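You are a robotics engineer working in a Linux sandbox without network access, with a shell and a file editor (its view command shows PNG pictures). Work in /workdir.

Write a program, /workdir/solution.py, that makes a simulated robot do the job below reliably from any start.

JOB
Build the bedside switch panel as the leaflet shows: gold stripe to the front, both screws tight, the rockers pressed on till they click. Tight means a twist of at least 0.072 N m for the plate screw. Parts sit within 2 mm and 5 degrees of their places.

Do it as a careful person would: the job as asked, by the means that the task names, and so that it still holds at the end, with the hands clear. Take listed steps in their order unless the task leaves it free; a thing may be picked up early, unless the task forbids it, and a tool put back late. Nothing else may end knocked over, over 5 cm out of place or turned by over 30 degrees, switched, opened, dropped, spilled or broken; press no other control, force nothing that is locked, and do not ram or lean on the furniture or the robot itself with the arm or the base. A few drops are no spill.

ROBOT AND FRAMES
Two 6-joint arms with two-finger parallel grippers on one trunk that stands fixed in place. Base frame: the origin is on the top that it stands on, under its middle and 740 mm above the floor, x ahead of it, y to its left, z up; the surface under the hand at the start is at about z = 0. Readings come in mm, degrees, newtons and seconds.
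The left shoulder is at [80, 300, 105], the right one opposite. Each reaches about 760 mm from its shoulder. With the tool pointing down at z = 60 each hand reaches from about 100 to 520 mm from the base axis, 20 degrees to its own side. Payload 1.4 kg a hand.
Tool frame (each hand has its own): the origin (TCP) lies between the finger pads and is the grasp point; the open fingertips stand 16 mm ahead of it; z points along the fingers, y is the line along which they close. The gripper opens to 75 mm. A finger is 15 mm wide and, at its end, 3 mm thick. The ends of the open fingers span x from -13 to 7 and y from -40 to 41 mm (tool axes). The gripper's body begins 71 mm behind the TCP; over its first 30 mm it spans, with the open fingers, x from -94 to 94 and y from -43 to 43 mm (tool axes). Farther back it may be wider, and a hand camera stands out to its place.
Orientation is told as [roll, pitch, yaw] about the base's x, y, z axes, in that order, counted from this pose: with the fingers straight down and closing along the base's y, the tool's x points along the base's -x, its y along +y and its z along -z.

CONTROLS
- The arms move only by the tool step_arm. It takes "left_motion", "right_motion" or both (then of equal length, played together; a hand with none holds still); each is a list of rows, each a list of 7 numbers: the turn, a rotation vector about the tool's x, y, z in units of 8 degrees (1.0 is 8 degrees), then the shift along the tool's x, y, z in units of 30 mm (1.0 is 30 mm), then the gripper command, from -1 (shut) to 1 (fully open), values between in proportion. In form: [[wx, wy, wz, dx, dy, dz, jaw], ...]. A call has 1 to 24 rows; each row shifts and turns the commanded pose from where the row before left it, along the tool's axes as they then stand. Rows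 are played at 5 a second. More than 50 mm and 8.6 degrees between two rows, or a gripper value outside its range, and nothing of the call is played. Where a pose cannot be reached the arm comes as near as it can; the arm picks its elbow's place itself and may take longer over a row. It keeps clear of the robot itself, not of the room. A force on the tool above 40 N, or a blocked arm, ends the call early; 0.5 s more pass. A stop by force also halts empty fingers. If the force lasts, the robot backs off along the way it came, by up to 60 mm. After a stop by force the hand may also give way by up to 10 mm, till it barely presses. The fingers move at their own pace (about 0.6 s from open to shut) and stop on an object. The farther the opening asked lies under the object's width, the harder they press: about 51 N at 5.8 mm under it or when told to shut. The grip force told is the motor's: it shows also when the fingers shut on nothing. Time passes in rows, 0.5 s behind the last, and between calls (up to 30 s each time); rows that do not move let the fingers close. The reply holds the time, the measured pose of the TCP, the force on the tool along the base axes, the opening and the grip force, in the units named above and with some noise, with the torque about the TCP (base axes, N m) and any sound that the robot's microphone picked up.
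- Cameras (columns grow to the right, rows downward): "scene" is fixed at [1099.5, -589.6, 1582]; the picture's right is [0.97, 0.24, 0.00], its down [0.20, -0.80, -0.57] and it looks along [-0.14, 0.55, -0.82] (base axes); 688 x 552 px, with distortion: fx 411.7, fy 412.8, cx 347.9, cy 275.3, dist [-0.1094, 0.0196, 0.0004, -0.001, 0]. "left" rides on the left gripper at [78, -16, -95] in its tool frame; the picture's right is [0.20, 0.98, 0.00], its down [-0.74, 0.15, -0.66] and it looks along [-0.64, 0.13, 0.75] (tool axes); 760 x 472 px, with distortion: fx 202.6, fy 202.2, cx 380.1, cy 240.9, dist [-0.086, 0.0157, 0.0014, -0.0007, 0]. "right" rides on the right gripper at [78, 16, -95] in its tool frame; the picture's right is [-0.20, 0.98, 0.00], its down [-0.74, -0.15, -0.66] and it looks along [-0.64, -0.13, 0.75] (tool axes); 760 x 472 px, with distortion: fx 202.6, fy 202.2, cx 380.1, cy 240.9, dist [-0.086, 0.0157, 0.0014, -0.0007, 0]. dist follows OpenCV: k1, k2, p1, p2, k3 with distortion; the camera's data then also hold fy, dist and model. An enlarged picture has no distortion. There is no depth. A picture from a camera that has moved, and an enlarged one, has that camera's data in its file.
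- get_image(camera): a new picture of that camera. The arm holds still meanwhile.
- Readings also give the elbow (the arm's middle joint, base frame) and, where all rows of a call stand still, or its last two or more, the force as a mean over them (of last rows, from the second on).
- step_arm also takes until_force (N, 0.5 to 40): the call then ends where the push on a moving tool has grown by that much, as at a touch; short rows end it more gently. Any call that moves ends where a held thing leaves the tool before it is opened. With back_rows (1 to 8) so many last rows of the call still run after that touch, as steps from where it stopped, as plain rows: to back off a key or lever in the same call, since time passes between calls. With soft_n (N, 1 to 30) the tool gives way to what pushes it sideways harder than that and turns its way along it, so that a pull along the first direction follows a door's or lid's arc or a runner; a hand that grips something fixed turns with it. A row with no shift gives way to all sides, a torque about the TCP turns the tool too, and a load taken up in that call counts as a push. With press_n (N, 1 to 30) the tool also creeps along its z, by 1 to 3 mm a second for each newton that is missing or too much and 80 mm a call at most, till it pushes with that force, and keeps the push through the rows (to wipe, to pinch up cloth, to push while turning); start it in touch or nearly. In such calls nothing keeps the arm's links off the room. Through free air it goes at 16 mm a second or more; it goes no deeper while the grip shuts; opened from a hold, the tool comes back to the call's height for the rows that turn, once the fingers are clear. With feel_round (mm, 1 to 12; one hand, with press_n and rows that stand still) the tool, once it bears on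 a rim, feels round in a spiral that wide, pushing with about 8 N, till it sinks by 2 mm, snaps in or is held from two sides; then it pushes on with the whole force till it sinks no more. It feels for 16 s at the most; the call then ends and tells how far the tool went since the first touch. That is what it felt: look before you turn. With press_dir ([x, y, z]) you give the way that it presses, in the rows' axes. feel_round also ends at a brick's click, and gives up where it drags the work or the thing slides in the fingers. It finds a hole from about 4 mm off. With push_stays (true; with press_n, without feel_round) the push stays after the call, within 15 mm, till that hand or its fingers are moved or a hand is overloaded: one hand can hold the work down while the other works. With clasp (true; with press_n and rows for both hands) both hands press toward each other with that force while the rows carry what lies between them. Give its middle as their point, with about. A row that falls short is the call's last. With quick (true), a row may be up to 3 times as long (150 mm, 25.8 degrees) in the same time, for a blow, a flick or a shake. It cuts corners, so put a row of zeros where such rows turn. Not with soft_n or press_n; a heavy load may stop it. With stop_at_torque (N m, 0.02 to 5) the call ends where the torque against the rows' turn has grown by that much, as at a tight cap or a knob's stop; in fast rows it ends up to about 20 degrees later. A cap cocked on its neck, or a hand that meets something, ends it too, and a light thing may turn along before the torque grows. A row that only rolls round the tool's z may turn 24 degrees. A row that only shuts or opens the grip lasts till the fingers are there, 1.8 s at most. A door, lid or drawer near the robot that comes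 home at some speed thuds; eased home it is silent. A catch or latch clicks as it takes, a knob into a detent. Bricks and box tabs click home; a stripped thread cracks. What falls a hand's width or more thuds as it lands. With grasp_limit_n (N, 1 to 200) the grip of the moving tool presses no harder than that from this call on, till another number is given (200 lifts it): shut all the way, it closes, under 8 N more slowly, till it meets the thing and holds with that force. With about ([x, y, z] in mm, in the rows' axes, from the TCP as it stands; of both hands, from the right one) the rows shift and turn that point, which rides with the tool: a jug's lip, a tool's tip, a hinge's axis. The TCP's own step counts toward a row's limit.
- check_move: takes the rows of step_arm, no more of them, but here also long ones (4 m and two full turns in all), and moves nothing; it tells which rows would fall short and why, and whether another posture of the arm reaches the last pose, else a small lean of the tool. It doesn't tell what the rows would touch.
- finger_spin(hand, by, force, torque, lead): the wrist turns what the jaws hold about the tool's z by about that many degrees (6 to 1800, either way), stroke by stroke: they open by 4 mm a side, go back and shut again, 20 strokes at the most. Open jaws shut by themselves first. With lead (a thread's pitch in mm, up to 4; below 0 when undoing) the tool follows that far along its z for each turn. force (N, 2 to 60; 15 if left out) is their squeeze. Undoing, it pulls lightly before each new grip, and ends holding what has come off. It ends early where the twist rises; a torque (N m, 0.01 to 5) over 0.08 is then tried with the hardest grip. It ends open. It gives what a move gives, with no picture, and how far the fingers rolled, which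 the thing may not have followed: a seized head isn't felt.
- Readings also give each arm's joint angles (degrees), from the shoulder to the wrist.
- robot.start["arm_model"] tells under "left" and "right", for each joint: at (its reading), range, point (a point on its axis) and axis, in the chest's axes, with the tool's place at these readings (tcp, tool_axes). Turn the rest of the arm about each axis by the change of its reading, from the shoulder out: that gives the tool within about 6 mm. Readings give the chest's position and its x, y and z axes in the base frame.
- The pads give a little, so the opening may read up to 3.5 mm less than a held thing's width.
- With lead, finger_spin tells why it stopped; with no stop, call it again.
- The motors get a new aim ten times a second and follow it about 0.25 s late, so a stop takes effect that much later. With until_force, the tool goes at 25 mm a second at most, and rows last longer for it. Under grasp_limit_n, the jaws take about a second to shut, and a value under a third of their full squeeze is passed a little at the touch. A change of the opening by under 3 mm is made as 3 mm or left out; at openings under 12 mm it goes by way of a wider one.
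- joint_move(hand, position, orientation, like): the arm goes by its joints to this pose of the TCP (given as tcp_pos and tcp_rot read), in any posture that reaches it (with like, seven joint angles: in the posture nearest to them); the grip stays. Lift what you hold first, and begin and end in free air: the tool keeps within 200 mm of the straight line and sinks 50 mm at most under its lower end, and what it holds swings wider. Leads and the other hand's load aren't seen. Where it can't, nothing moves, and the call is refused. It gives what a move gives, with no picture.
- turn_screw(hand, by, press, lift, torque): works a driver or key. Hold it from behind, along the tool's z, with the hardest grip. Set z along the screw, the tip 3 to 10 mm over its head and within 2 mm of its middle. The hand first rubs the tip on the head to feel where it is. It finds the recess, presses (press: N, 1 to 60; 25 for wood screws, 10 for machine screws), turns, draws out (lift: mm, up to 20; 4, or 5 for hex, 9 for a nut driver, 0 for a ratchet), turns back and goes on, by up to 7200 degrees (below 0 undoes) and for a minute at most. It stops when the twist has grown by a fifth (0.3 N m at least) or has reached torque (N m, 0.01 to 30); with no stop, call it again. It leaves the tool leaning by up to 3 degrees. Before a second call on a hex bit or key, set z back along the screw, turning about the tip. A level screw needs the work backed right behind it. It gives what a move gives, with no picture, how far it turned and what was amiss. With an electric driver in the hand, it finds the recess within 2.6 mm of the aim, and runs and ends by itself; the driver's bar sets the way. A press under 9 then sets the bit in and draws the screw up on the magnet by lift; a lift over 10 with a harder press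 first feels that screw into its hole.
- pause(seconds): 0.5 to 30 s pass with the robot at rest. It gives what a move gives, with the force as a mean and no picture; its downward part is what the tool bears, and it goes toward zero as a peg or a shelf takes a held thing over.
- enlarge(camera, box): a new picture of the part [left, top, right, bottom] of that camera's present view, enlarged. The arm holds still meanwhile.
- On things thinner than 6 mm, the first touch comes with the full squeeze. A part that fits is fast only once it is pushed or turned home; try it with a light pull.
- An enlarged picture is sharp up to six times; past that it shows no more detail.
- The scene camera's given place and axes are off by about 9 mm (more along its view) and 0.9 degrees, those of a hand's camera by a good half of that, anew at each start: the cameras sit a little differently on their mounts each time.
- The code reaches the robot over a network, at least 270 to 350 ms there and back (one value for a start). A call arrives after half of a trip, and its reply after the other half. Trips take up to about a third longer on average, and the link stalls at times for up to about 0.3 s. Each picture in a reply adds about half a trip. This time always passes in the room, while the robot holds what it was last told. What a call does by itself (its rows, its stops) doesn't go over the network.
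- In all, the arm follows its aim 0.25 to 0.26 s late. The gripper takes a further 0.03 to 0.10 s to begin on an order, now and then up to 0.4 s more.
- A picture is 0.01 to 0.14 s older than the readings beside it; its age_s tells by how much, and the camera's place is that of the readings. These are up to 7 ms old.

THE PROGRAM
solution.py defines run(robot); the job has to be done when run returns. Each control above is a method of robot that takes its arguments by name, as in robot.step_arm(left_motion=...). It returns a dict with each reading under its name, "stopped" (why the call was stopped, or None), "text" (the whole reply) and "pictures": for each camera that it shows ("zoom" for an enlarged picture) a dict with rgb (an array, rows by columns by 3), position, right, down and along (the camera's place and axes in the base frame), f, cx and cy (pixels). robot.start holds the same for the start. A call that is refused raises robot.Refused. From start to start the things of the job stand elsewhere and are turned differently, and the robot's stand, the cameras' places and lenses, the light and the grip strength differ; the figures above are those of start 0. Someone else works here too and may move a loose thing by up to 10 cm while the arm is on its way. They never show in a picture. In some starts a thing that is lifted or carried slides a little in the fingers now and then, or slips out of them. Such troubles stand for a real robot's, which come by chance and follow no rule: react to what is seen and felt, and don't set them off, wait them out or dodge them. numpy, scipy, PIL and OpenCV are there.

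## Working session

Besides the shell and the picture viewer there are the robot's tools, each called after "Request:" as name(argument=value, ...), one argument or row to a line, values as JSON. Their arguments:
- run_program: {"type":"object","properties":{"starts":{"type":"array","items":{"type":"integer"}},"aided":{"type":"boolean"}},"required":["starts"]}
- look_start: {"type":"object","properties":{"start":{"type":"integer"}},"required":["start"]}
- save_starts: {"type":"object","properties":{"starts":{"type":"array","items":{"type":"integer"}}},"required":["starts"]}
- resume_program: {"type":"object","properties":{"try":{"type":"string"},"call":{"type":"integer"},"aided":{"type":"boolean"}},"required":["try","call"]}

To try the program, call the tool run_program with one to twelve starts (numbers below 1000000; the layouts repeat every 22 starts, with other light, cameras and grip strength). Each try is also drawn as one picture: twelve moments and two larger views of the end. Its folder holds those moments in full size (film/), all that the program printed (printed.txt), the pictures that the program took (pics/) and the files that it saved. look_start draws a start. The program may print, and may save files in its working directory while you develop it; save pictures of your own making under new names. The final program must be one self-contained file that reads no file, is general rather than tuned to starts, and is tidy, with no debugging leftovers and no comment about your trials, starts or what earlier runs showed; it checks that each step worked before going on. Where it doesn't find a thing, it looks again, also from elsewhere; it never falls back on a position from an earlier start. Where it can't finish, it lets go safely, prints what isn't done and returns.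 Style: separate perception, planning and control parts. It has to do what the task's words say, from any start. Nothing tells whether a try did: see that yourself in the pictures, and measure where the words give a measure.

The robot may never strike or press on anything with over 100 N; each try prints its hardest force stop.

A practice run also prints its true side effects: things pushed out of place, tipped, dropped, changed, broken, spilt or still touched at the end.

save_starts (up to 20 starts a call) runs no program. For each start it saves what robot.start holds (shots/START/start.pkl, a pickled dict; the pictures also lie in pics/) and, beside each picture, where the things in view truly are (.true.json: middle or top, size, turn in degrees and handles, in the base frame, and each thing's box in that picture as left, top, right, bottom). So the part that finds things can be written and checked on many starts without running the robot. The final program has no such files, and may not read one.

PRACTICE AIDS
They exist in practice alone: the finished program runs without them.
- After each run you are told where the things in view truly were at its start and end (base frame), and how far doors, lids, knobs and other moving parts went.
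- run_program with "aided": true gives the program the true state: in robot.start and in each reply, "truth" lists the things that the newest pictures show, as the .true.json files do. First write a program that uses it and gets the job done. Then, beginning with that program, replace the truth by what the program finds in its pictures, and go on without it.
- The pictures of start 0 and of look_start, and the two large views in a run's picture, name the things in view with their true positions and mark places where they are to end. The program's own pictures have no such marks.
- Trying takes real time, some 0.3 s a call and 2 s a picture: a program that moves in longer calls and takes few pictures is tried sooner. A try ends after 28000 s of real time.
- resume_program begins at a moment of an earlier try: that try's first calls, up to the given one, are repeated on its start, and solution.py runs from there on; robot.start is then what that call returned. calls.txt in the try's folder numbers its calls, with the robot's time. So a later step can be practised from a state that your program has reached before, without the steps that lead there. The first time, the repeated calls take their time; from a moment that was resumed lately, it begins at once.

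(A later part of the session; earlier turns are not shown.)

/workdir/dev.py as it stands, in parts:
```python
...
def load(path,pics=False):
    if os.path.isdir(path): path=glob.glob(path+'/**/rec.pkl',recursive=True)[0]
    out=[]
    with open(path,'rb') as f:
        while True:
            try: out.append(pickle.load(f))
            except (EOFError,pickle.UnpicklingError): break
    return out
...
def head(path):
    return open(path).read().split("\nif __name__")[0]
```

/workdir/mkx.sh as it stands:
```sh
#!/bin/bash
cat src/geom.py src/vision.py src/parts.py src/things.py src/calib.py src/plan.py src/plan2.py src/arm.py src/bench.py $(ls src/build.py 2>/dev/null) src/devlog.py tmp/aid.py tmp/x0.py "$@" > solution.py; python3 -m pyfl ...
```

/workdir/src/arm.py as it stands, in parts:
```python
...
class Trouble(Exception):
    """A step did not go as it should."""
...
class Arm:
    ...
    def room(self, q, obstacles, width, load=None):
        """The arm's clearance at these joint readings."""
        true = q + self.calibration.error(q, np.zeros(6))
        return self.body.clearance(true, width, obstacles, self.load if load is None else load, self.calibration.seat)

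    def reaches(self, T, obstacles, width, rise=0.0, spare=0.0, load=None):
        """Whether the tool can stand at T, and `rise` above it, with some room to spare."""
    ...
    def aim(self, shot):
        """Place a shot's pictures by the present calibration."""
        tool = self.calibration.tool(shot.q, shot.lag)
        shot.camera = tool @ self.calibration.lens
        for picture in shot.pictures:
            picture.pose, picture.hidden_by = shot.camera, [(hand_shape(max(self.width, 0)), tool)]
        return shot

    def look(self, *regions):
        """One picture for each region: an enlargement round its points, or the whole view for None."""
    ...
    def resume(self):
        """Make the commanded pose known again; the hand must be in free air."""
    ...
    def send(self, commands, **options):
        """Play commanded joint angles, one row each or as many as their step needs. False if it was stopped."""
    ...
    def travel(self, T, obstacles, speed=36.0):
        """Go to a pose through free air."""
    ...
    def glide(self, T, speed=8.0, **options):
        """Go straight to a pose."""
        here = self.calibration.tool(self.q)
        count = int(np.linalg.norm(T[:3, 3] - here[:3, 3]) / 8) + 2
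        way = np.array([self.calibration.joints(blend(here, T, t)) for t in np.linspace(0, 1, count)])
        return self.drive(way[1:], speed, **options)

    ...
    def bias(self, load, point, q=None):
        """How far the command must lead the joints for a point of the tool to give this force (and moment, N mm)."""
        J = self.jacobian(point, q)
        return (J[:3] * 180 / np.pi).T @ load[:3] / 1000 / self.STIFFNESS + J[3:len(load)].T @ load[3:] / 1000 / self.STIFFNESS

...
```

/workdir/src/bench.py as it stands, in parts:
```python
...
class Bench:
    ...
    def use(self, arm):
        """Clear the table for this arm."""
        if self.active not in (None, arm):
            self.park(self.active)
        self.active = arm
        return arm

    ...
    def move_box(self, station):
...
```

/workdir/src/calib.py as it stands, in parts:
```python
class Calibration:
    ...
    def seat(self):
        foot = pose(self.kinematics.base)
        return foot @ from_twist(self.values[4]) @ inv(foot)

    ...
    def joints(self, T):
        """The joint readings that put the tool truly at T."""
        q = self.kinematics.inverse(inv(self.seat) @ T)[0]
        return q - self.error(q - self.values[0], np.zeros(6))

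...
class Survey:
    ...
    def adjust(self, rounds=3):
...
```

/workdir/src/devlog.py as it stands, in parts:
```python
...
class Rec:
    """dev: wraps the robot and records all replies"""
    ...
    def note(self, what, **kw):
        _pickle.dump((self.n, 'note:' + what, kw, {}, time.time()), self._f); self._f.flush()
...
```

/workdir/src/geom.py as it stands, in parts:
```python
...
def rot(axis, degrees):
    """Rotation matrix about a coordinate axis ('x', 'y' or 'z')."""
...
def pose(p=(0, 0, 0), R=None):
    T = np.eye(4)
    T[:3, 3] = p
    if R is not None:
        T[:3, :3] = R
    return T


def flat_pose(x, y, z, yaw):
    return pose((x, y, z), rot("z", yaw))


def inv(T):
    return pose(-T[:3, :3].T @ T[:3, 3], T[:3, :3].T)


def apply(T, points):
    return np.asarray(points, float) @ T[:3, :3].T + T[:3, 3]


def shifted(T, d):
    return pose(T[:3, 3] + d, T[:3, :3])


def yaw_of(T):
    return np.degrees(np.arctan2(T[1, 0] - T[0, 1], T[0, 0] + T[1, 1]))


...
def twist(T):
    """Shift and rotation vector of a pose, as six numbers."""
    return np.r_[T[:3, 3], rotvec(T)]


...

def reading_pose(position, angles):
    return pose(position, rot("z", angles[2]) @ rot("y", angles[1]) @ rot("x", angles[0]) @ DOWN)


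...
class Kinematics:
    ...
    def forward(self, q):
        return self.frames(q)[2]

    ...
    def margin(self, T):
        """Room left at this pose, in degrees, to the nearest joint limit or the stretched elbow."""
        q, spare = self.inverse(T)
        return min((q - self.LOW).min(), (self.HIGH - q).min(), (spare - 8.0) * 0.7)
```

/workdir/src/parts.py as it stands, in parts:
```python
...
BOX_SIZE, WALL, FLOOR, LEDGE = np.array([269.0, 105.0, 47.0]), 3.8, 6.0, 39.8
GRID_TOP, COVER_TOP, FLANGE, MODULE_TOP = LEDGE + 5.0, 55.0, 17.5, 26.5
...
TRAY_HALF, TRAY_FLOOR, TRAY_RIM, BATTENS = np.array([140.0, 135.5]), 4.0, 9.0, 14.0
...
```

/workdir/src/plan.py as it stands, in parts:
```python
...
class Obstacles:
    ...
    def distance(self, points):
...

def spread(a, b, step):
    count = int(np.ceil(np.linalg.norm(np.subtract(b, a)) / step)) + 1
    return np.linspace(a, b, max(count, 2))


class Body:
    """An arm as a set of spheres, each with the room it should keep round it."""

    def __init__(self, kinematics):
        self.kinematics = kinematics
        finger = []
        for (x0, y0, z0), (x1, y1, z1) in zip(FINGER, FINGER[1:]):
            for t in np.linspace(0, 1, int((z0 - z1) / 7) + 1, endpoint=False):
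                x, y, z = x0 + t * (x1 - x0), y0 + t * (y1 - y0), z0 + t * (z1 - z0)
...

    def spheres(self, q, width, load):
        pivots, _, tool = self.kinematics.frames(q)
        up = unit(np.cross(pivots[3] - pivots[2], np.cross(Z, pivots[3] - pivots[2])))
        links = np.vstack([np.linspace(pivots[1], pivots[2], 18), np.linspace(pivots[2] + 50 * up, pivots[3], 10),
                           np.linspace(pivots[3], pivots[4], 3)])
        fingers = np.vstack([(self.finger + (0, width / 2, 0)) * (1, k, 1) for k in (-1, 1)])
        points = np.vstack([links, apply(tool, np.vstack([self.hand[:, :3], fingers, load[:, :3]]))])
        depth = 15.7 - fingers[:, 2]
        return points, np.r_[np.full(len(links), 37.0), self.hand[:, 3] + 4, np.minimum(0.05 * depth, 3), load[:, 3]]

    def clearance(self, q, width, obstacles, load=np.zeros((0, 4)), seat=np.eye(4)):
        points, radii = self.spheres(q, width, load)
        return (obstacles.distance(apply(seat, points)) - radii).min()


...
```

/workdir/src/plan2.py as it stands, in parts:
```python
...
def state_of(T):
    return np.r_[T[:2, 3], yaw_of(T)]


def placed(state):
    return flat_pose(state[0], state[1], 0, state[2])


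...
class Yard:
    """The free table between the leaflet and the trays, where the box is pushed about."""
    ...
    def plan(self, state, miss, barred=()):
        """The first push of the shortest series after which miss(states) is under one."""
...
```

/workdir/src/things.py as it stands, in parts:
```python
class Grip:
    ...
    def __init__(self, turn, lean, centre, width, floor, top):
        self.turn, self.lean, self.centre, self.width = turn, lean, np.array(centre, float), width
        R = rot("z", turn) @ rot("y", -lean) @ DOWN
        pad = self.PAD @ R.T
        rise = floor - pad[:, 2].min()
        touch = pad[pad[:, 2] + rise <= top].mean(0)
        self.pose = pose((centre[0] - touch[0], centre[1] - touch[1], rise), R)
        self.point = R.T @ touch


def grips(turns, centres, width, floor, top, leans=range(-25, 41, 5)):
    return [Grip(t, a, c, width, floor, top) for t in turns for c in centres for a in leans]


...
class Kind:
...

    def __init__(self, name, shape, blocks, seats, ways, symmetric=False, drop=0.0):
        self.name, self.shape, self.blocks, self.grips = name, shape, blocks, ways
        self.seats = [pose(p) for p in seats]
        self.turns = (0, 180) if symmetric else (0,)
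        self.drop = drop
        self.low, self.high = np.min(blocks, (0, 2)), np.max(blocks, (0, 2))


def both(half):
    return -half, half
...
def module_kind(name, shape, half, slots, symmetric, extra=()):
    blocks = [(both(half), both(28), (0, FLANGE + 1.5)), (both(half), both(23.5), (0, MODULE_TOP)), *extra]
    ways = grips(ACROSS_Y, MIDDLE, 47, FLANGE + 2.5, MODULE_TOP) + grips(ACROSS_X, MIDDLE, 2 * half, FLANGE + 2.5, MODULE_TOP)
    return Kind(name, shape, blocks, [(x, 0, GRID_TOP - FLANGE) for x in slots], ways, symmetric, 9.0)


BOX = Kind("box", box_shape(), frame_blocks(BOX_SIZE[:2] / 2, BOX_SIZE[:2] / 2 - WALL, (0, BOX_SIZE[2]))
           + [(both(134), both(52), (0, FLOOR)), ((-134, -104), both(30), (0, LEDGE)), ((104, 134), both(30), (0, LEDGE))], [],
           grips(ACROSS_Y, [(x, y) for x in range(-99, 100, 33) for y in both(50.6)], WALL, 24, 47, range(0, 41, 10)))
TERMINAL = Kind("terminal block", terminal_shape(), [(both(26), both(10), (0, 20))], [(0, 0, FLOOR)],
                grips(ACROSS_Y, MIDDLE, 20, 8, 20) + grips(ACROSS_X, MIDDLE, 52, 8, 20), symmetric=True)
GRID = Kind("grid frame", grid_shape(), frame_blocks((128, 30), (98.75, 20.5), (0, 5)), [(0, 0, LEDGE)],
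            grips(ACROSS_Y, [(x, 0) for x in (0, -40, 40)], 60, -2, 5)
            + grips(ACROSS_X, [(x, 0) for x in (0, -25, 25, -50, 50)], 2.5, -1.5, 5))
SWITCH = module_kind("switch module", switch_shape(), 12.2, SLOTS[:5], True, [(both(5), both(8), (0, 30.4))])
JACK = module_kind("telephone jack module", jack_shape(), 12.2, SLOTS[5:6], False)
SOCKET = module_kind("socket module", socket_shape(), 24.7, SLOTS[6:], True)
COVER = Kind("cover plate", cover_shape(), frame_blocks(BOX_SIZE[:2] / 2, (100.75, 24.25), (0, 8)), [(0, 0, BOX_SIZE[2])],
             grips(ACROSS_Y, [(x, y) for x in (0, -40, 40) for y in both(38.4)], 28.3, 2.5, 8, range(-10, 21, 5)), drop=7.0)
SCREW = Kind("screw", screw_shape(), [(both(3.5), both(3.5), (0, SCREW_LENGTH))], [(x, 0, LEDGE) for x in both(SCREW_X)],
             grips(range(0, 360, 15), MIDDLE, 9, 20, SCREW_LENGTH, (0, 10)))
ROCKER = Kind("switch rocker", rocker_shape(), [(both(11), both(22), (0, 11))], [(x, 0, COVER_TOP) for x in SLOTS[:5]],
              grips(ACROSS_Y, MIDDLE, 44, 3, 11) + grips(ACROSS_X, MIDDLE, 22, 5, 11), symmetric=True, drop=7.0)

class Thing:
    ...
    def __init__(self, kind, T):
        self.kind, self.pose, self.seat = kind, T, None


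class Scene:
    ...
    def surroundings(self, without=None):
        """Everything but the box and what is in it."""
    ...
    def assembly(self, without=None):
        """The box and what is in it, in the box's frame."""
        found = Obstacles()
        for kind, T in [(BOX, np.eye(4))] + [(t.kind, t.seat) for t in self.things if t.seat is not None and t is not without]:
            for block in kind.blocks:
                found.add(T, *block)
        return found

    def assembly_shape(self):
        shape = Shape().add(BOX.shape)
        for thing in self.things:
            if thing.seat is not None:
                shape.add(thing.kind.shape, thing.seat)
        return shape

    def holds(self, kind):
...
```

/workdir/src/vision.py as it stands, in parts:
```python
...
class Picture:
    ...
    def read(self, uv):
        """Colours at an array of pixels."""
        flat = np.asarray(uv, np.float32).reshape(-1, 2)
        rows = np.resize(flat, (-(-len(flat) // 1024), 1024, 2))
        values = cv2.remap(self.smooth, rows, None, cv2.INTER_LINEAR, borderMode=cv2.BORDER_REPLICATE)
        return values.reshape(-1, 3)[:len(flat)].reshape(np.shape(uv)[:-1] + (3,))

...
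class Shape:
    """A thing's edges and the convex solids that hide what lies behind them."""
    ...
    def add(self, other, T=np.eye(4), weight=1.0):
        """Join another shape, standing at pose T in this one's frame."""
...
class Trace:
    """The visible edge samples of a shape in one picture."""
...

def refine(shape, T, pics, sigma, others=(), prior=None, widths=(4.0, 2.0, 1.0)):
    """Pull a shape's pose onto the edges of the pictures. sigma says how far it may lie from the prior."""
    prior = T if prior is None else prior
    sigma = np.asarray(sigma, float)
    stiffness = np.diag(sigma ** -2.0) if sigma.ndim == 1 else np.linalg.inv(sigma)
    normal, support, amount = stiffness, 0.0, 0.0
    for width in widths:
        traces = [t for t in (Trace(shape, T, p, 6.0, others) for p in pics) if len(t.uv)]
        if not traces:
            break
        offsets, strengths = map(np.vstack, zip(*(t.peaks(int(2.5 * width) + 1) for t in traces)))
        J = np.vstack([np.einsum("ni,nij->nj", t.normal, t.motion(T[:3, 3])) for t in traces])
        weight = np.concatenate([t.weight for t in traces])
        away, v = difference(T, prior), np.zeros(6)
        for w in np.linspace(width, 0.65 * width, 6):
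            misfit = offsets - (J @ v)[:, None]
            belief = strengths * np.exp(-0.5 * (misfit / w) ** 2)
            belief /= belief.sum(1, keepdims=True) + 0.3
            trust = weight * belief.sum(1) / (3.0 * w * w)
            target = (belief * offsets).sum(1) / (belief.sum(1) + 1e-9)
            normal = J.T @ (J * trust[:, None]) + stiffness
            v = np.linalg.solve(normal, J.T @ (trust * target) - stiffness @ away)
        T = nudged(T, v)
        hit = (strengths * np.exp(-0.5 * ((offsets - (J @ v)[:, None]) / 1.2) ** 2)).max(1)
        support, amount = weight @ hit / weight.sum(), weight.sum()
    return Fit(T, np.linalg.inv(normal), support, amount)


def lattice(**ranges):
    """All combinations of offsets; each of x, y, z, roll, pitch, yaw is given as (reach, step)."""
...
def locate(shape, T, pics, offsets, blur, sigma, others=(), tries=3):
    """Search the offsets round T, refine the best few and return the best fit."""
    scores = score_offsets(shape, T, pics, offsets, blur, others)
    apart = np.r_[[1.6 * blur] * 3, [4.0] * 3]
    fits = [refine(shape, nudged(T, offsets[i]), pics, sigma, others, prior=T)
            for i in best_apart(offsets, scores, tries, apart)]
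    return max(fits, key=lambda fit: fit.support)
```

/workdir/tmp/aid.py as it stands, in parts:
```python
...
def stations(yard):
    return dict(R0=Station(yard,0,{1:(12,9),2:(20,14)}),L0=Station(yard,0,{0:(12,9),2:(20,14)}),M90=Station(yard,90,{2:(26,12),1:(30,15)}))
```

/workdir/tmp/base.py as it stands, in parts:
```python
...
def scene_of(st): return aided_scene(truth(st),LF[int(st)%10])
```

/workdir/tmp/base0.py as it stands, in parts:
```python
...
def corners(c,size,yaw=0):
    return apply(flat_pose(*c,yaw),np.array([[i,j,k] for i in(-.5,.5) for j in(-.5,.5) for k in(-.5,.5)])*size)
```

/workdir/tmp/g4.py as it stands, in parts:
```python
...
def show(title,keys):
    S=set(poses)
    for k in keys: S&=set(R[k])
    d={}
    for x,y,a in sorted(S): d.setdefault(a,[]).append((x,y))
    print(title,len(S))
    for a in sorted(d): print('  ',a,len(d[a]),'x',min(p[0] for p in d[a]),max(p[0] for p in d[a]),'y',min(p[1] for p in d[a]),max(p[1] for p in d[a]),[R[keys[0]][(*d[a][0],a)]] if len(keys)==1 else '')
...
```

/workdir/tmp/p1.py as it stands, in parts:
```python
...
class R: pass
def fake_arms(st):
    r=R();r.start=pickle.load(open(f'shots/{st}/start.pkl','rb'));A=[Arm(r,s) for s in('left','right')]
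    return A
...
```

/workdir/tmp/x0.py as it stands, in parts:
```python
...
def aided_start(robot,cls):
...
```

```bash
cd /workdir
python3 - <<'E'
p='/workdir/src/vision.py';s=open(p).read()
a=s.index('def refine(');b=s.index('        offsets, strengths = map')
s=s[:a]+'''def refine(shape, T, pics, sigma, others=(), prior=None, reach=0.0):
    """Pull a shape's pose onto the edges, from up to `reach` mm off. sigma says how far it may lie from the prior."""
    prior = T if prior is None else prior
    sigma = np.asarray(sigma, float)
    stiffness = np.diag(sigma ** -2.0) if sigma.ndim == 1 else np.linalg.inv(sigma)
    normal, support, amount = stiffness, 0.0, 0.0
    scale = max(pic.focal[0] / max(np.linalg.norm(T[:3, 3] - pic.pose[:3, 3]), 120) for pic in pics)
    finest = max(1.0, 0.17 * scale)
    for width in np.geomspace(max(4 * finest, 0.6 * reach * scale), finest, 3):
        traces = [t for t in (Trace(shape, T, p, 6.0, others) for p in pics) if len(t.uv)]
        if not traces:
            break
'''+s[b:]
s=s.replace("(J @ v)[:, None]) / 1.2) ** 2)).max(1)","(J @ v)[:, None]) / (1.2 * finest)) ** 2)).max(1)")
s=s.replace("pics, sigma, others, prior=T)\n","pics, sigma, others, T, blur)\n")
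open(p,'w').write(s)

p='/workdir/src/things.py';s=open(p).read()
s=s.replace("def __init__(self, name, shape, blocks, seats, ways, symmetric=False, drop=0.0):","def __init__(self, name, shape, blocks, seats, ways, entry=0.0, symmetric=False, drop=0.0):")
s=s.replace("        self.drop = drop\n","        self.entry, self.drop = entry, drop\n")
s=s.replace("        self.low, self.high = np.min(blocks, (0, 2)), np.max(blocks, (0, 2))\n","""        self.low, self.high = np.min(blocks, (0, 2)), np.max(blocks, (0, 2))
        self.corners = np.array(list(itertools.product(*zip(self.low, self.high))))
        self.skin = np.array([p for xs, ys, zs in blocks for y in ys for p in spread((xs[0], y, zs[0]), (xs[1], y, zs[0]), 20)])
""")
s=s.replace("ways, symmetric, 9.0)","ways, FLANGE, symmetric, 9.0)")
s=s.replace("52, 8, 20), symmetric=True)","52, 8, 20), 4.6, symmetric=True)")
s=s.replace("2.5, -1.5, 5))","2.5, -1.5, 5), 7.2)")
s=s.replace("range(-10, 21, 5)), drop=7.0)","range(-10, 21, 5)), 7.0, drop=7.0)")
s=s.replace("SCREW_LENGTH, (0, 10)))","SCREW_LENGTH, (0, 10)), COVER_TOP - LEDGE)")
s=s.replace("22, 5, 11), symmetric=True","22, 5, 11), 3.0, symmetric=True")
s=s.replace("        self.kind, self.pose, self.seat = kind, T, None","        self.kind, self.pose, self.seat, self.key = kind, T, None, object()")
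s=s.replace("""    def assembly_shape(self):
        shape = Shape().add(BOX.shape)
        for thing in self.things:
            if thing.seat is not None:
                shape.add(thing.kind.shape, thing.seat)
        return shape
""","""    def assembly_shape(self, weights=None):
        \"\"\"The box and what is in it; `weights` says how much each kind's edges count.\"\"\"
        shape = Shape()
        for kind, T in [(BOX, np.eye(4))] + [(t.kind, t.seat) for t in self.things if t.seat is not None]:
            shape.add(kind.shape, T, 1.0 if weights is None else weights.get(kind, 0.0))
        return shape

    def level_at(self, p):
        on_tray = any((np.abs(apply(inv(T), p)[:2]) < TRAY_HALF).all() for T in self.trays)
        return TRAY_FLOOR * on_tray
""")
open(p,'w').write(s)
p='/workdir/src/plan.py';s=open(p).read()
a=s.index('def spread(');b=s.index('class Body:')
sp=s[a:b];s=s[:a]+s[b:]
s=s.replace("""    def spheres(self, q, width, load):""","""    def gripper(self, width):
        \"\"\"Points of the hand in the tool's frame, and the room that each needs.\"\"\"
        fingers = np.vstack([(self.finger + (0, width / 2, 0)) * (1, k, 1) for k in (-1, 1)])
        return np.vstack([self.hand[:, :3], fingers]), np.r_[self.hand[:, 3] + 4, np.minimum(0.05 * (15.7 - fingers[:, 2]), 3)]

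    def spheres(self, q, width, load):""")
a=s.index("        fingers = np.vstack([(self.finger + (0, width / 2, 0)) * (1, k, 1) for k in (-1, 1)])\n        points");b=s.index("    def clearance(")
s=s[:a]+"""        points, radii = self.gripper(width)
        return np.vstack([links, apply(tool, np.vstack([points, load[:, :3]]))]), np.r_[np.full(len(links), 37.0), radii, load[:, 3]]

"""+s[b:]
open(p,'w').write(s)
p='/workdir/src/geom.py';s=open(p).read()
s=s.replace("def reading_pose(",sp+"def reading_pose(")
open(p,'w').write(s)
E
cat > src/plan3.py <<'E'


class Placing:
    """A grip that takes a thing to its seat, stopping `short` above it where the fingers have no room."""

    def __init__(self, grip, seat, short):
        self.grip, self.seat, self.short = grip, seat, short
        self.cost = grip.cost + 2.0 * short


class Handling:
    """Chooses how an arm is to take a thing up and bring it to a seat."""

    def __init__(self, scene, arm, thing):
        self.scene, self.arm, self.thing = scene, arm, thing
        self.obstacles = scene.obstacles(thing)

    def opening(self, grip, T):
        """An opening with which the fingers can go down round the thing lying at T, or None."""
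        for play in (12, 7):
            width = min(max(grip.width + play, 12), 75)
            if self.arm.reaches(T @ grip.pose, self.obstacles, width, rise=22, spare=0.2, load=NO_LOAD):
                return width
        return None

    def placings(self, seat, box):
        kind, inside, found = self.thing.kind, self.scene.assembly(self.thing), []
        around = self.scene.surroundings(self.thing)
        for turn, grip in itertools.product(kind.turns, kind.grips):
            turned = seat @ pose(R=rot("z", turn))
            points, radii = self.arm.body.gripper(grip.width + 4)
            points = apply(turned @ grip.pose, points)
            if self.arm.reaches(box @ turned @ grip.pose, around, grip.width + 4, rise=kind.entry + 10, load=NO_LOAD):
                for short in np.arange(0, kind.drop + 0.1, 0.5):
                    if (inside.distance(points + short * Z) - radii).min() > 0.3:
                        found.append(Placing(grip, turned, short))
                        break
        return sorted(found, key=lambda placing: placing.cost)

    def choose(self, seat, box):
        """The cost, the placing and, where the grip has to be changed, the first grip and where to set the thing down."""
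        placings, T = self.placings(seat, box), self.thing.pose
        first = sorted((grip for grip in self.thing.kind.grips if self.opening(grip, T)), key=lambda grip: grip.cost)
        best = min(((p.cost, p, None, None) for p in placings if p.grip in first), default=(np.inf, None, None, None), key=lambda c: c[0])
        if self.thing.kind in (GRID, COVER, SCREW):
            return best
        sign = self.arm.kinematics.sign
        spots = [flat_pose(x, sign * y, 0, yaw) for x, y in STAGING for yaw in range(0, 360, 15)]
        spots = [S for S in spots if self.obstacles.distance(apply(S, self.thing.kind.corners * (1.3, 1.3, 0) + 8 * Z)).min() > 7.9]
        for placing in placings:
            if placing.cost + 25 < best[0]:
                for S, grip in itertools.product([S for S in spots if self.opening(placing.grip, S)], first[:6]):
                    if self.arm.kinematics.margin(S @ placing.grip.pose) > 12 and self.arm.kinematics.margin(S @ grip.pose) > 12 and self.opening(grip, S):
                        return placing.cost + 25, placing, grip, S
        return best


STAGING = ((285, 330), (285, 390), (230, 350), (290, 280))
NO_LOAD = np.zeros((0, 4))
E
python3 - <<'E'
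p='/workdir/src/things.py';s=open(p).read()
s=s.replace("        self.point = R.T @ touch\n","        self.cost = abs(lean) + (lean / 10) ** 2 + abs(centre[0]) / 8\n")
open(p,'w').write(s)
E
cat > src/build.py <<'E'


# ======================================================================================
# Control: building the panel
# ======================================================================================


class Builder(Bench):
    """Takes the parts up and fits them."""

    def sight(self, arm, thing, shift=5.0, turn=5.0):
        """Where a loose thing lies as the arm's camera sees it from here, or None."""
        kind = thing.kind
        large = kind in (GRID, COVER)
        shot = arm.look(None if large else apply(thing.pose, kind.corners + np.sign(kind.corners - 1e-3) * (shift + 2, shift + 2, 2)))
        fit = spot(arm.calibration, shot, kind.shape, thing.pose, shift, turn)
        self.robot.note('sight', kind=kind.name, guess=thing.pose, fit=fit.pose, support=fit.support, amount=fit.amount, camera=shot.camera, tool=arm.tool, width=arm.width)
        if fit.support < 0.4 or fit.amount < 25:
            return None
        seen = inv(shot.camera) @ fit.pose
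        arm.survey.add(thing.key, thing.pose[2, 3], shot, fit)
        arm.survey.adjust()
        T = arm.aim(shot).camera @ seen
        thing.pose = flat_pose(*T[:2, 3], thing.pose[2, 3], yaw_of(T))
        return flat_pose(*T[:3, 3], yaw_of(T))

    def in_hand(self, arm, thing, held, shot, shift):
        """The held thing's pose in the tool's frame, or None where it does not show."""
        tool = shot.camera @ inv(arm.calibration.lens)
        fit = spot_held(shot, thing.kind.shape, tool, held, shift)
        self.robot.note('held', kind=thing.kind.name, guess=tool @ held, fit=fit.pose, support=fit.support, amount=fit.amount, camera=shot.camera, tool=tool, width=arm.width)
        return inv(tool) @ fit.pose if fit.support > 0.35 and fit.amount > 20 else None

    def pick(self, arm, thing, grip):
        """Take a thing up and return its pose in the tool's frame."""
        handling = Handling(self.scene, arm, thing)
        self.use(arm).opening = handling.opening(grip, thing.pose)
        arm.travel(self.above(arm, thing.pose @ grip.pose, 30), self.scene.obstacles())
        T = self.sight(arm, thing)
        if T is None:
            raise Trouble(f"the {thing.kind.name} is not where it was")
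        arm.glide(self.above(arm, T @ grip.pose, 12), 12)
        arm.glide(T @ grip.pose, 8)
        held = inv(arm.tool) @ T
        arm.fingers(0, grasp_limit_n=200)
        arm.fingers(0)
        if abs(arm.width - grip.width + 1.5) > 3.5:
            raise Trouble(f"the {thing.kind.name} was not gripped {arm.width} {grip.width}")
        thing.key = object()
        arm.load = np.c_[apply(held, thing.kind.skin), np.full(len(thing.kind.skin), 2.0)]
        arm.glide(self.above(arm, arm.tool, 35), 12)
        large = thing.kind in (GRID, COVER)
        shot = arm.look(None if large else apply(arm.tool @ held, thing.kind.corners * 1.2 - (0, 0, 2)))
        held = self.in_hand(arm, thing, held, shot, 3.0)
        if held is None:
            raise Trouble(f"the {thing.kind.name} is not in the hand")
        return held

    def above(self, arm, T, height):
        """The pose over T, by this height or as near to it as the arm reaches."""
        while height > 10 and arm.kinematics.margin(arm.kinematics.forward(arm.calibration.joints(shifted(T, height * Z)))) < 1.5:
            height -= 2
        return shifted(T, height * Z)

    def release(self, arm, opening, rise=30):
        arm.fingers(opening)
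        arm.load = NO_LOAD
        arm.glide(self.above(arm, arm.tool, rise), 12)

    def set_down(self, arm, thing, held, grip, T):
        obstacles = self.scene.obstacles(thing)
        arm.travel(self.above(arm, T @ inv(held), 25), obstacles)
        arm.glide(shifted(T @ inv(held), -1.5 * Z), 8)
        now = arm.tool @ held
        thing.pose = flat_pose(*now[:2, 3], T[2, 3], yaw_of(now))
        self.release(arm, min(grip.width + 12, 75))

    def fetch(self, arm, thing, seat):
        cost, placing, first, staging = Handling(self.scene, arm, thing).choose(seat, self.scene.box)
        if placing is None:
            raise Trouble(f"the {thing.kind.name} can't be brought to its place")
        self.robot.note('choice', kind=thing.kind.name, cost=cost, grip=(placing.grip.turn, placing.grip.lean, placing.grip.centre, placing.short), first=first and (first.turn, first.lean), staging=staging)
        if first is not None:
            self.set_down(arm, thing, self.pick(arm, thing, first), first, staging)
        return placing, self.pick(arm, thing, placing.grip)

    def aim_at(self, arm, thing, held, seat, box, shift):
        """From over the seat: the box's pose as the camera sees it, and the thing's pose in the hand."""
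        kind = thing.kind
        if kind in (GRID, COVER):
            shot = arm.look(None)
        else:
            near = np.vstack([apply(box @ seat, kind.corners * (1, 1, 0) + np.sign(kind.corners) * (14, 10, 0) + kind.entry * Z),
                              apply(arm.tool @ held, kind.corners)])
            shot = arm.look(near)
        held = self.in_hand(arm, thing, held, shot, 1.0)
        if held is None:
            raise Trouble(f"the {kind.name} is not in the hand")
        shape = Shape().add(self.scene.assembly_shape(), inv(seat))
        fit = spot(arm.calibration, shot, shape, box @ seat, shift, 1.0, [(kind.shape, arm.tool @ held)])
        self.robot.note('seat', kind=kind.name, guess=box @ seat, fit=fit.pose, support=fit.support, amount=fit.amount, camera=shot.camera, tool=arm.tool, width=arm.width, held=held, seat=seat, cov=fit.covariance,
                        inside=[(t.kind.name, t.seat) for t in self.scene.things if t.seat is not None])
        if fit.support < 0.35:
            raise Trouble("the box is not where it was")
        return fit.pose @ inv(seat), held
E
cat >> src/calib.py <<'E'


def spot(calibration, shot, shape, guess, shift, turn, others=()):
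    """Fit a thing that lies flat within about `shift` mm and `turn` degrees of the guess."""
    doubt = calibration.doubt(shot.q, shot.lag, guess[:3, 3]) + np.diag([shift, shift, 0.5, 0.3, 0.3, turn]) ** 2
    reach = np.sqrt(np.diag(doubt)) * 1.4
    pic = shot.pictures[0]
    step = max(1.0, reach[0] / 9, 2.0 * np.linalg.norm(guess[:3, 3] - pic.pose[:3, 3]) / pic.focal[0])
    swing = min(2.5, np.degrees(step / min(np.abs(shape.corners[:, :2]).max(), 100)))
    offsets = lattice(x=(reach[0], step), y=(reach[1], step), z=(reach[2] - step / 2, 1.3 * step), yaw=(reach[5] - swing / 2, swing))
    return locate(shape, guess, shot.pictures, offsets, step, doubt, others)


def spot_held(shot, shape, tool, held, shift):
    """Fit a thing between the fingers, where it may have slid or swung by about `shift` mm."""
    grip = inv(held)
    shape, turn = Shape().add(shape, held), 1.5 * shift
    frame = np.kron(np.eye(2), tool[:3, :3])
    spread_ = np.array([shift, 0.7 * shift, shift, 0.5 * turn, turn, 0.5 * turn])
    offsets = lattice(x=(shift, 1), y=(shift, 1), z=(shift, 1), pitch=(turn - 1, 2.5)) @ frame.T
    fit = locate(shape, tool, shot.pictures, offsets, 1.0, frame @ np.diag(spread_ ** 2) @ frame.T)
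    fit.pose = fit.pose @ inv(grip)
    return fit
E
cat >> src/devlog.py <<'E'
class _P(_pickle.Pickler):
    def persistent_id(self,o):
        if isinstance(o,Rec): return ('robot',)
        if isinstance(o,Kind): return ('kind',[k for k,v in globals().items() if v is o and k.isupper()][0])
        if isinstance(o,Grip):
            for k,v in globals().items():
                if isinstance(v,Kind) and k.isupper() and o in v.grips: return ('grip',k,v.grips.index(o))
        if isinstance(o,type) and globals().get(o.__name__) is o: return ('class',o.__name__)
def checkpoint(robot,*state):
    with open(f'ck_{robot.n}.pkl','wb') as f: _P(f).dump(state)
def restore(robot,data):
    import io
    class U(_pickle.Unpickler):
        def persistent_load(self,p):
            return robot if p[0]=='robot' else globals()[p[1]].grips[p[2]] if p[0]=='grip' else globals()[p[1]]
    return U(io.BytesIO(data)).load()
E
sed -i 's#src/plan2.py#src/plan2.py src/plan3.py#' mkx.sh
cat > tmp/x3.py <<'E'
def fit_part(b,arm,kind,i):
    robot=b.robot;sc=b.scene
    loose=[t for t in sc.things if t.kind is kind and t.seat is None]
    thing=min(loose,key=lambda t:t.pose[1,3])
    placing,held=b.fetch(arm,thing,kind.seats[i]);seat=placing.seat;box=sc.box
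    arm.travel(b.above(arm,shifted(box@seat@inv(held),kind.entry*Z),18),sc.obstacles(thing))
    box,held=b.aim_at(arm,thing,held,seat,box,4)
    checkpoint(robot,b,arm,thing,placing,held,box)
    arm.glide(shifted(box@seat@inv(held),(kind.entry+3)*Z),6)
    box,held=b.aim_at(arm,thing,held,seat,box,1.5)
    off=lambda:twist(inv(box@seat)@arm.tool@held).round(1)
    o1=off();arm.glide(shifted(box@seat@inv(held),(placing.short-1)*Z),4);o2=off()
    F=np.array([0,0,-8.]);pt=held[:3,3];base=arm.command
    if placing.short==0 or o2[2]>placing.short+3: arm.send([base+arm.bias(F*k,pt) for k in(.3,.6,1,1,1)])
    o3=off()
    if o3[2]>placing.short+2.5:
        d=(arm.tool[:3,:3].T@-Z).tolist();arm.send([base,base])
        r=robot.step_arm(**{arm.side+'_motion':[[0,0,0,0,0,0,-1]]*2},press_n=12,press_dir=d,feel_round=3);arm.note(r);arm.command=arm.q+0*base;arm.in_step=False
        print('  feel',off(),r['stopped'],r['text'][-200:])
    else: arm.send([base,base])
    print(kind.name,(placing.grip.turn,placing.grip.lean,placing.short),o1,o2[:3],o3[:3],robot.n)
    b.aim_at(arm,thing,held,seat,box,1.5)
    thing.seat=seat;b.release(arm,placing.grip.width+(4 if placing.short else 8))
    arm.look(apply(box@seat,kind.corners*1.5))
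    arm.resume()
def run(robot):
    robot=Rec(robot);b=aided_start(robot,Builder);ST=stations(b.yard)
    try:
        b.move_box(ST['R0']);checkpoint(robot,b)
        fit_part(b,b.right,TERMINAL,0);checkpoint(robot,b)
        fit_part(b,b.right,GRID,0);checkpoint(robot,b)
        b.move_box(ST['L0']);checkpoint(robot,b)
        for i in range(2): fit_part(b,b.left,SWITCH,i);checkpoint(robot,b)
    except Trouble as e: print(e)
E
./mkx.sh tmp/x3.py
cat > tmp/h1.py <<'E'
import os;os.environ['SRC']='geom vision parts things calib plan plan2 plan3 arm'
from dev import head;exec(head('tmp/p1.py').split('\n',1)[1])
for st in sys.argv[1:]:
    s=scene_of(st);A=fake_arms(st);yard=Yard(s,A);ST=stations(yard)
    for kind,i,a,name in [(TERMINAL,0,1,'R0'),(GRID,0,1,'R0')]+[(SWITCH,i,0,'L0') for i in range(5)]+[(JACK,0,0,'L0'),(SOCKET,0,0,'L0'),(COVER,0,1,'M90'),(SCREW,1,0,'M90'),(SCREW,0,0,'L0')]+[(ROCKER,i,0,'L0') for i in range(5)]:
        s.box=placed(ST[name].state);t=min([t for t in s.things if t.kind is kind and t.seat is None],key=lambda t:t.pose[1,3]);t0=time.time()
        c,p,f,S=Handling(s,A[a],t).choose(kind.seats[i],s.box)
        print(st,kind.name,i,round(c),p and (p.grip.turn,p.grip.lean,p.short),f and (f.turn,f.lean,state_of(S).round()),round(time.time()-t0,1));t.seat=kind.seats[i]
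E
./py tmp/h1.py 1 0
```

```text
1 terminal block 0 56 (270, 40, np.float64(0.0)) None 0.2
1 grid frame 0 36 (0, 25, np.float64(0.0)) None 0.6
1 switch module 0 24 (270, 20, np.float64(0.0)) None 0.2
1 switch module 1 25 (0, 0, np.float64(0.0)) (270, 15, array([285., 330.,   0.])) 0.6
1 switch module 2 25 (0, 0, np.float64(0.0)) (270, 15, array([285., 330.,   0.])) 0.6
1 switch module 3 30 (0, 5, np.float64(0.0)) (0, 30, array([285., 330.,   0.])) 0.5
1 switch module 4 11 (0, 10, np.float64(0.0)) None 0.4
1 telephone jack module 0 17 (0, 15, np.float64(0.0)) None 0.3
1 socket module 0 31 (0, 25, np.float64(0.0)) None 0.2
1 cover plate 0 26 (0, 10, np.float64(5.0)) None 0.3
1 screw 1 0 (300, 0, np.float64(0.0)) None 0.2
1 screw 0 0 (300, 0, np.float64(0.0)) None 0.2
1 switch rocker 0 0 (0, 0, np.float64(0.0)) None 0.3
1 switch rocker 1 0 (0, 0, np.float64(0.0)) None 0.6
1 switch rocker 2 0 (0, 0, np.float64(0.0)) None 0.6
1 switch rocker 3 5 (0, 5, np.float64(0.0)) None 0.7
1 switch rocker 4 11 (0, 10, np.float64(0.0)) None 0.6
0 terminal block 0 24 (270, 20, np.float64(0.0)) None 0.2
0 grid frame 0 5 (0, 0, np.float64(0.0)) None 0.7
0 switch module 0 24 (270, 20, np.float64(0.0)) None 0.2
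0 switch module 1 38 (270, 20, np.float64(7.0)) None 0.2
0 switch module 2 39 (90, 0, np.float64(7.0)) (270, 20, array([285., 330.,   0.])) 0.5
0 switch module 3 39 (90, 0, np.float64(7.0)) (270, 20, array([285., 330.,   0.])) 0.5
0 switch module 4 19 (90, -5, np.float64(7.0)) None 0.3
0 telephone jack module 0 44 (90, -5, np.float64(7.0)) (0, 0, array([285., 330.,   0.])) 0.4
0 socket module 0 56 (90, -15, np.float64(7.0)) (0, 0, array([285., 330.,   0.])) 0.5
0 cover plate 0 20 (0, 5, np.float64(5.0)) None 0.4
0 screw 1 0 (315, 0, np.float64(0.0)) None 0.2Traceback (most recent call last):
  File "/workdir/tmp/h1.py", line 8, in <module>
    print(st,kind.name,i,round(c),p and (p.grip.turn,p.grip.lean,p.short),f and (f.turn,f.lean,state_of(S).round()),round(time.time()-t0,1));t.seat=kind.seats[i]
                         ~~~~~^^^
OverflowError: cannot convert float infinity to integer
```

Request:
run_program(
  starts=[0,1],
  aided=true,
)

```text
start 0: the program ran to its end; ended at 266 s after 129 calls; force stops 0; side effects: none; picture: runs/015_start0/film.png
truly, at the start (base frame, mm): wall box middle [473.0, -3.0, 24.0], turned -49.0 degrees; grid frame middle [519.0, -310.0, 17.0], turned 91.0 degrees; switch module middle [563.0, 211.0, 19.0], turned 90.0 degrees; switch module middle [563.0, 263.0, 19.0], turned 90.0 degrees; cover plate middle [407.0, -312.0, 18.0], turned 91.0 degrees; switch module middle [478.0, 486.0, 15.0], turned -157.0 degrees; switch module middle [563.0, 367.0, 19.0], turned 90.0 degrees; switch module middle [563.0, 419.0, 19.0], turned 90.0 degrees; terminal block middle [584.0, -309.0, 14.0], turned 91.0 degrees; telephone jack module middle [400.0, 207.0, 17.0], turned 90.0 degrees; socket module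 middle [400.0, 270.0, 17.0], turned 90.0 degrees; switch rocker middle [487.0, 211.0, 10.0], turned 90.0 degrees; switch rocker middle [487.0, 419.0, 10.0], turned 90.0 degrees; switch rocker middle [487.0, 263.0, 10.0], turned 90.0 degrees; switch rocker middle [487.0, 315.0, 10.0], turned 90.0 degrees; switch rocker middle [487.0, 367.0, 10.0], turned 90.0 degrees
truly, at the end (base frame, mm): wall box middle [449.0, 106.0, 24.0], turned -1.0 degrees; grid frame middle [448.0, 105.0, 43.0], turned -1.0 degrees; switch module middle [360.0, 107.0, 44.0], turned -1.0 degrees; switch module middle [386.0, 107.0, 44.0], turned -2.0 degrees; cover plate middle [407.0, -312.0, 18.0], turned 91.0 degrees; switch module middle [478.0, 486.0, 15.0], turned -157.0 degrees; switch module middle [563.0, 367.0, 19.0], turned 90.0 degrees; switch module middle [563.0, 419.0, 19.0], turned 90.0 degrees; terminal block middle [449.0, 105.0, 16.0], turned 179.0 degrees; telephone jack module middle [400.0, 207.0, 17.0], turned 90.0 degrees; socket module middle [400.0, 270.0, 17.0], turned 90.0 degrees; switch rocker middle [487.0, 211.0, 10.0], turned 90.0 degrees; switch rocker middle [487.0, 419.0, 10.0], turned 90.0 degrees; switch rocker middle [487.0, 263.0, 10.0], turned 90.0 degrees; switch rocker middle [487.0, 315.0, 10.0], turned 90.0 degrees; switch rocker middle [487.0, 367.0, 10.0], turned 90.0 degrees
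leaflet [298.  25.  93.] 0.71
terminal block (270, 20, np.float64(0.0)) [ 0.2  2.5  6.3  0.1 -0.1 -0.4] [0.1 1.5 4. ] [0.4 1.  2.4] 48
grid frame (0, 0, np.float64(0.0)) [-0.4 -1.3  7.2 -0.4  0.5 -0.2] [ 0.3 -0.2 -0.2] [-0.4 -0.3 -0.1] 67
switch module (270, 20, np.float64(0.0)) [-0.5  0.3 18.8  0.  -0.2 -0. ] [-0.3  1.8  2.9] [-0.6  2.3  2.3] 107
switch module (270, 20, np.float64(7.0)) [ 0.7 -0.7 18.6 -0.4 -0.5 -0.3] [0.1 1.  6.9] [0.1 1.  6.9] 125

start 1: the program ran to its end; ended at 106 s after 42 calls; force stops 0; side effects: none; picture: runs/015_start1/film.png
truly, at the start (base frame, mm): wall box middle [504.0, 17.0, 24.0], turned 52.0 degrees; grid frame middle [515.0, -316.0, 17.0], turned 90.0 degrees; switch module middle [563.0, 211.0, 19.0], turned 90.0 degrees; switch module middle [563.0, 263.0, 19.0], turned 90.0 degrees; cover plate middle [403.0, -316.0, 18.0], turned 90.0 degrees; switch module middle [563.0, 315.0, 19.0], turned 90.0 degrees; switch module middle [581.0, 418.0, 19.0], turned -30.0 degrees; switch module middle [469.0, 481.0, 15.0], turned -89.0 degrees; terminal block middle [580.0, -316.0, 14.0], turned 90.0 degrees; telephone jack module middle [400.0, 207.0, 17.0], turned 90.0 degrees; socket module middle [400.0, 270.0, 17.0], turned 90.0 degrees; switch rocker middle [487.0, 211.0, 10.0], turned 90.0 degrees; switch rocker middle [487.0, 419.0, 10.0], turned 90.0 degrees; switch rocker middle [487.0, 263.0, 10.0], turned 90.0 degrees; switch rocker middle [471.0, 308.0, 10.0], turned 59.0 degrees; switch rocker middle [487.0, 367.0, 10.0], turned 90.0 degrees
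truly, at the end (base frame, mm): wall box middle [470.0, -109.0, 24.0], turned 0.0 degrees; grid frame middle [515.0, -316.0, 17.0], turned 90.0 degrees; switch module middle [563.0, 211.0, 19.0], turned 90.0 degrees; switch module middle [563.0, 263.0, 19.0], turned 90.0 degrees; cover plate middle [403.0, -316.0, 18.0], turned 90.0 degrees; switch module middle [563.0, 315.0, 19.0], turned 90.0 degrees; switch module middle [581.0, 418.0, 19.0], turned -30.0 degrees; switch module middle [469.0, 481.0, 15.0], turned -89.0 degrees; terminal block middle [580.0, -316.0, 14.0], turned 90.0 degrees; telephone jack module middle [400.0, 207.0, 17.0], turned 90.0 degrees; socket module middle [400.0, 270.0, 17.0], turned 90.0 degrees; switch rocker middle [487.0, 211.0, 10.0], turned 90.0 degrees; switch rocker middle [487.0, 419.0, 10.0], turned 90.0 degrees; switch rocker middle [487.0, 263.0, 10.0], turned 90.0 degrees; switch rocker middle [471.0, 308.0, 10.0], turned 59.0 degrees; switch rocker middle [487.0, 367.0, 10.0], turned 90.0 degrees
leaflet [309. -12.  93.] 0.74
the terminal block can't be brought to its place
```

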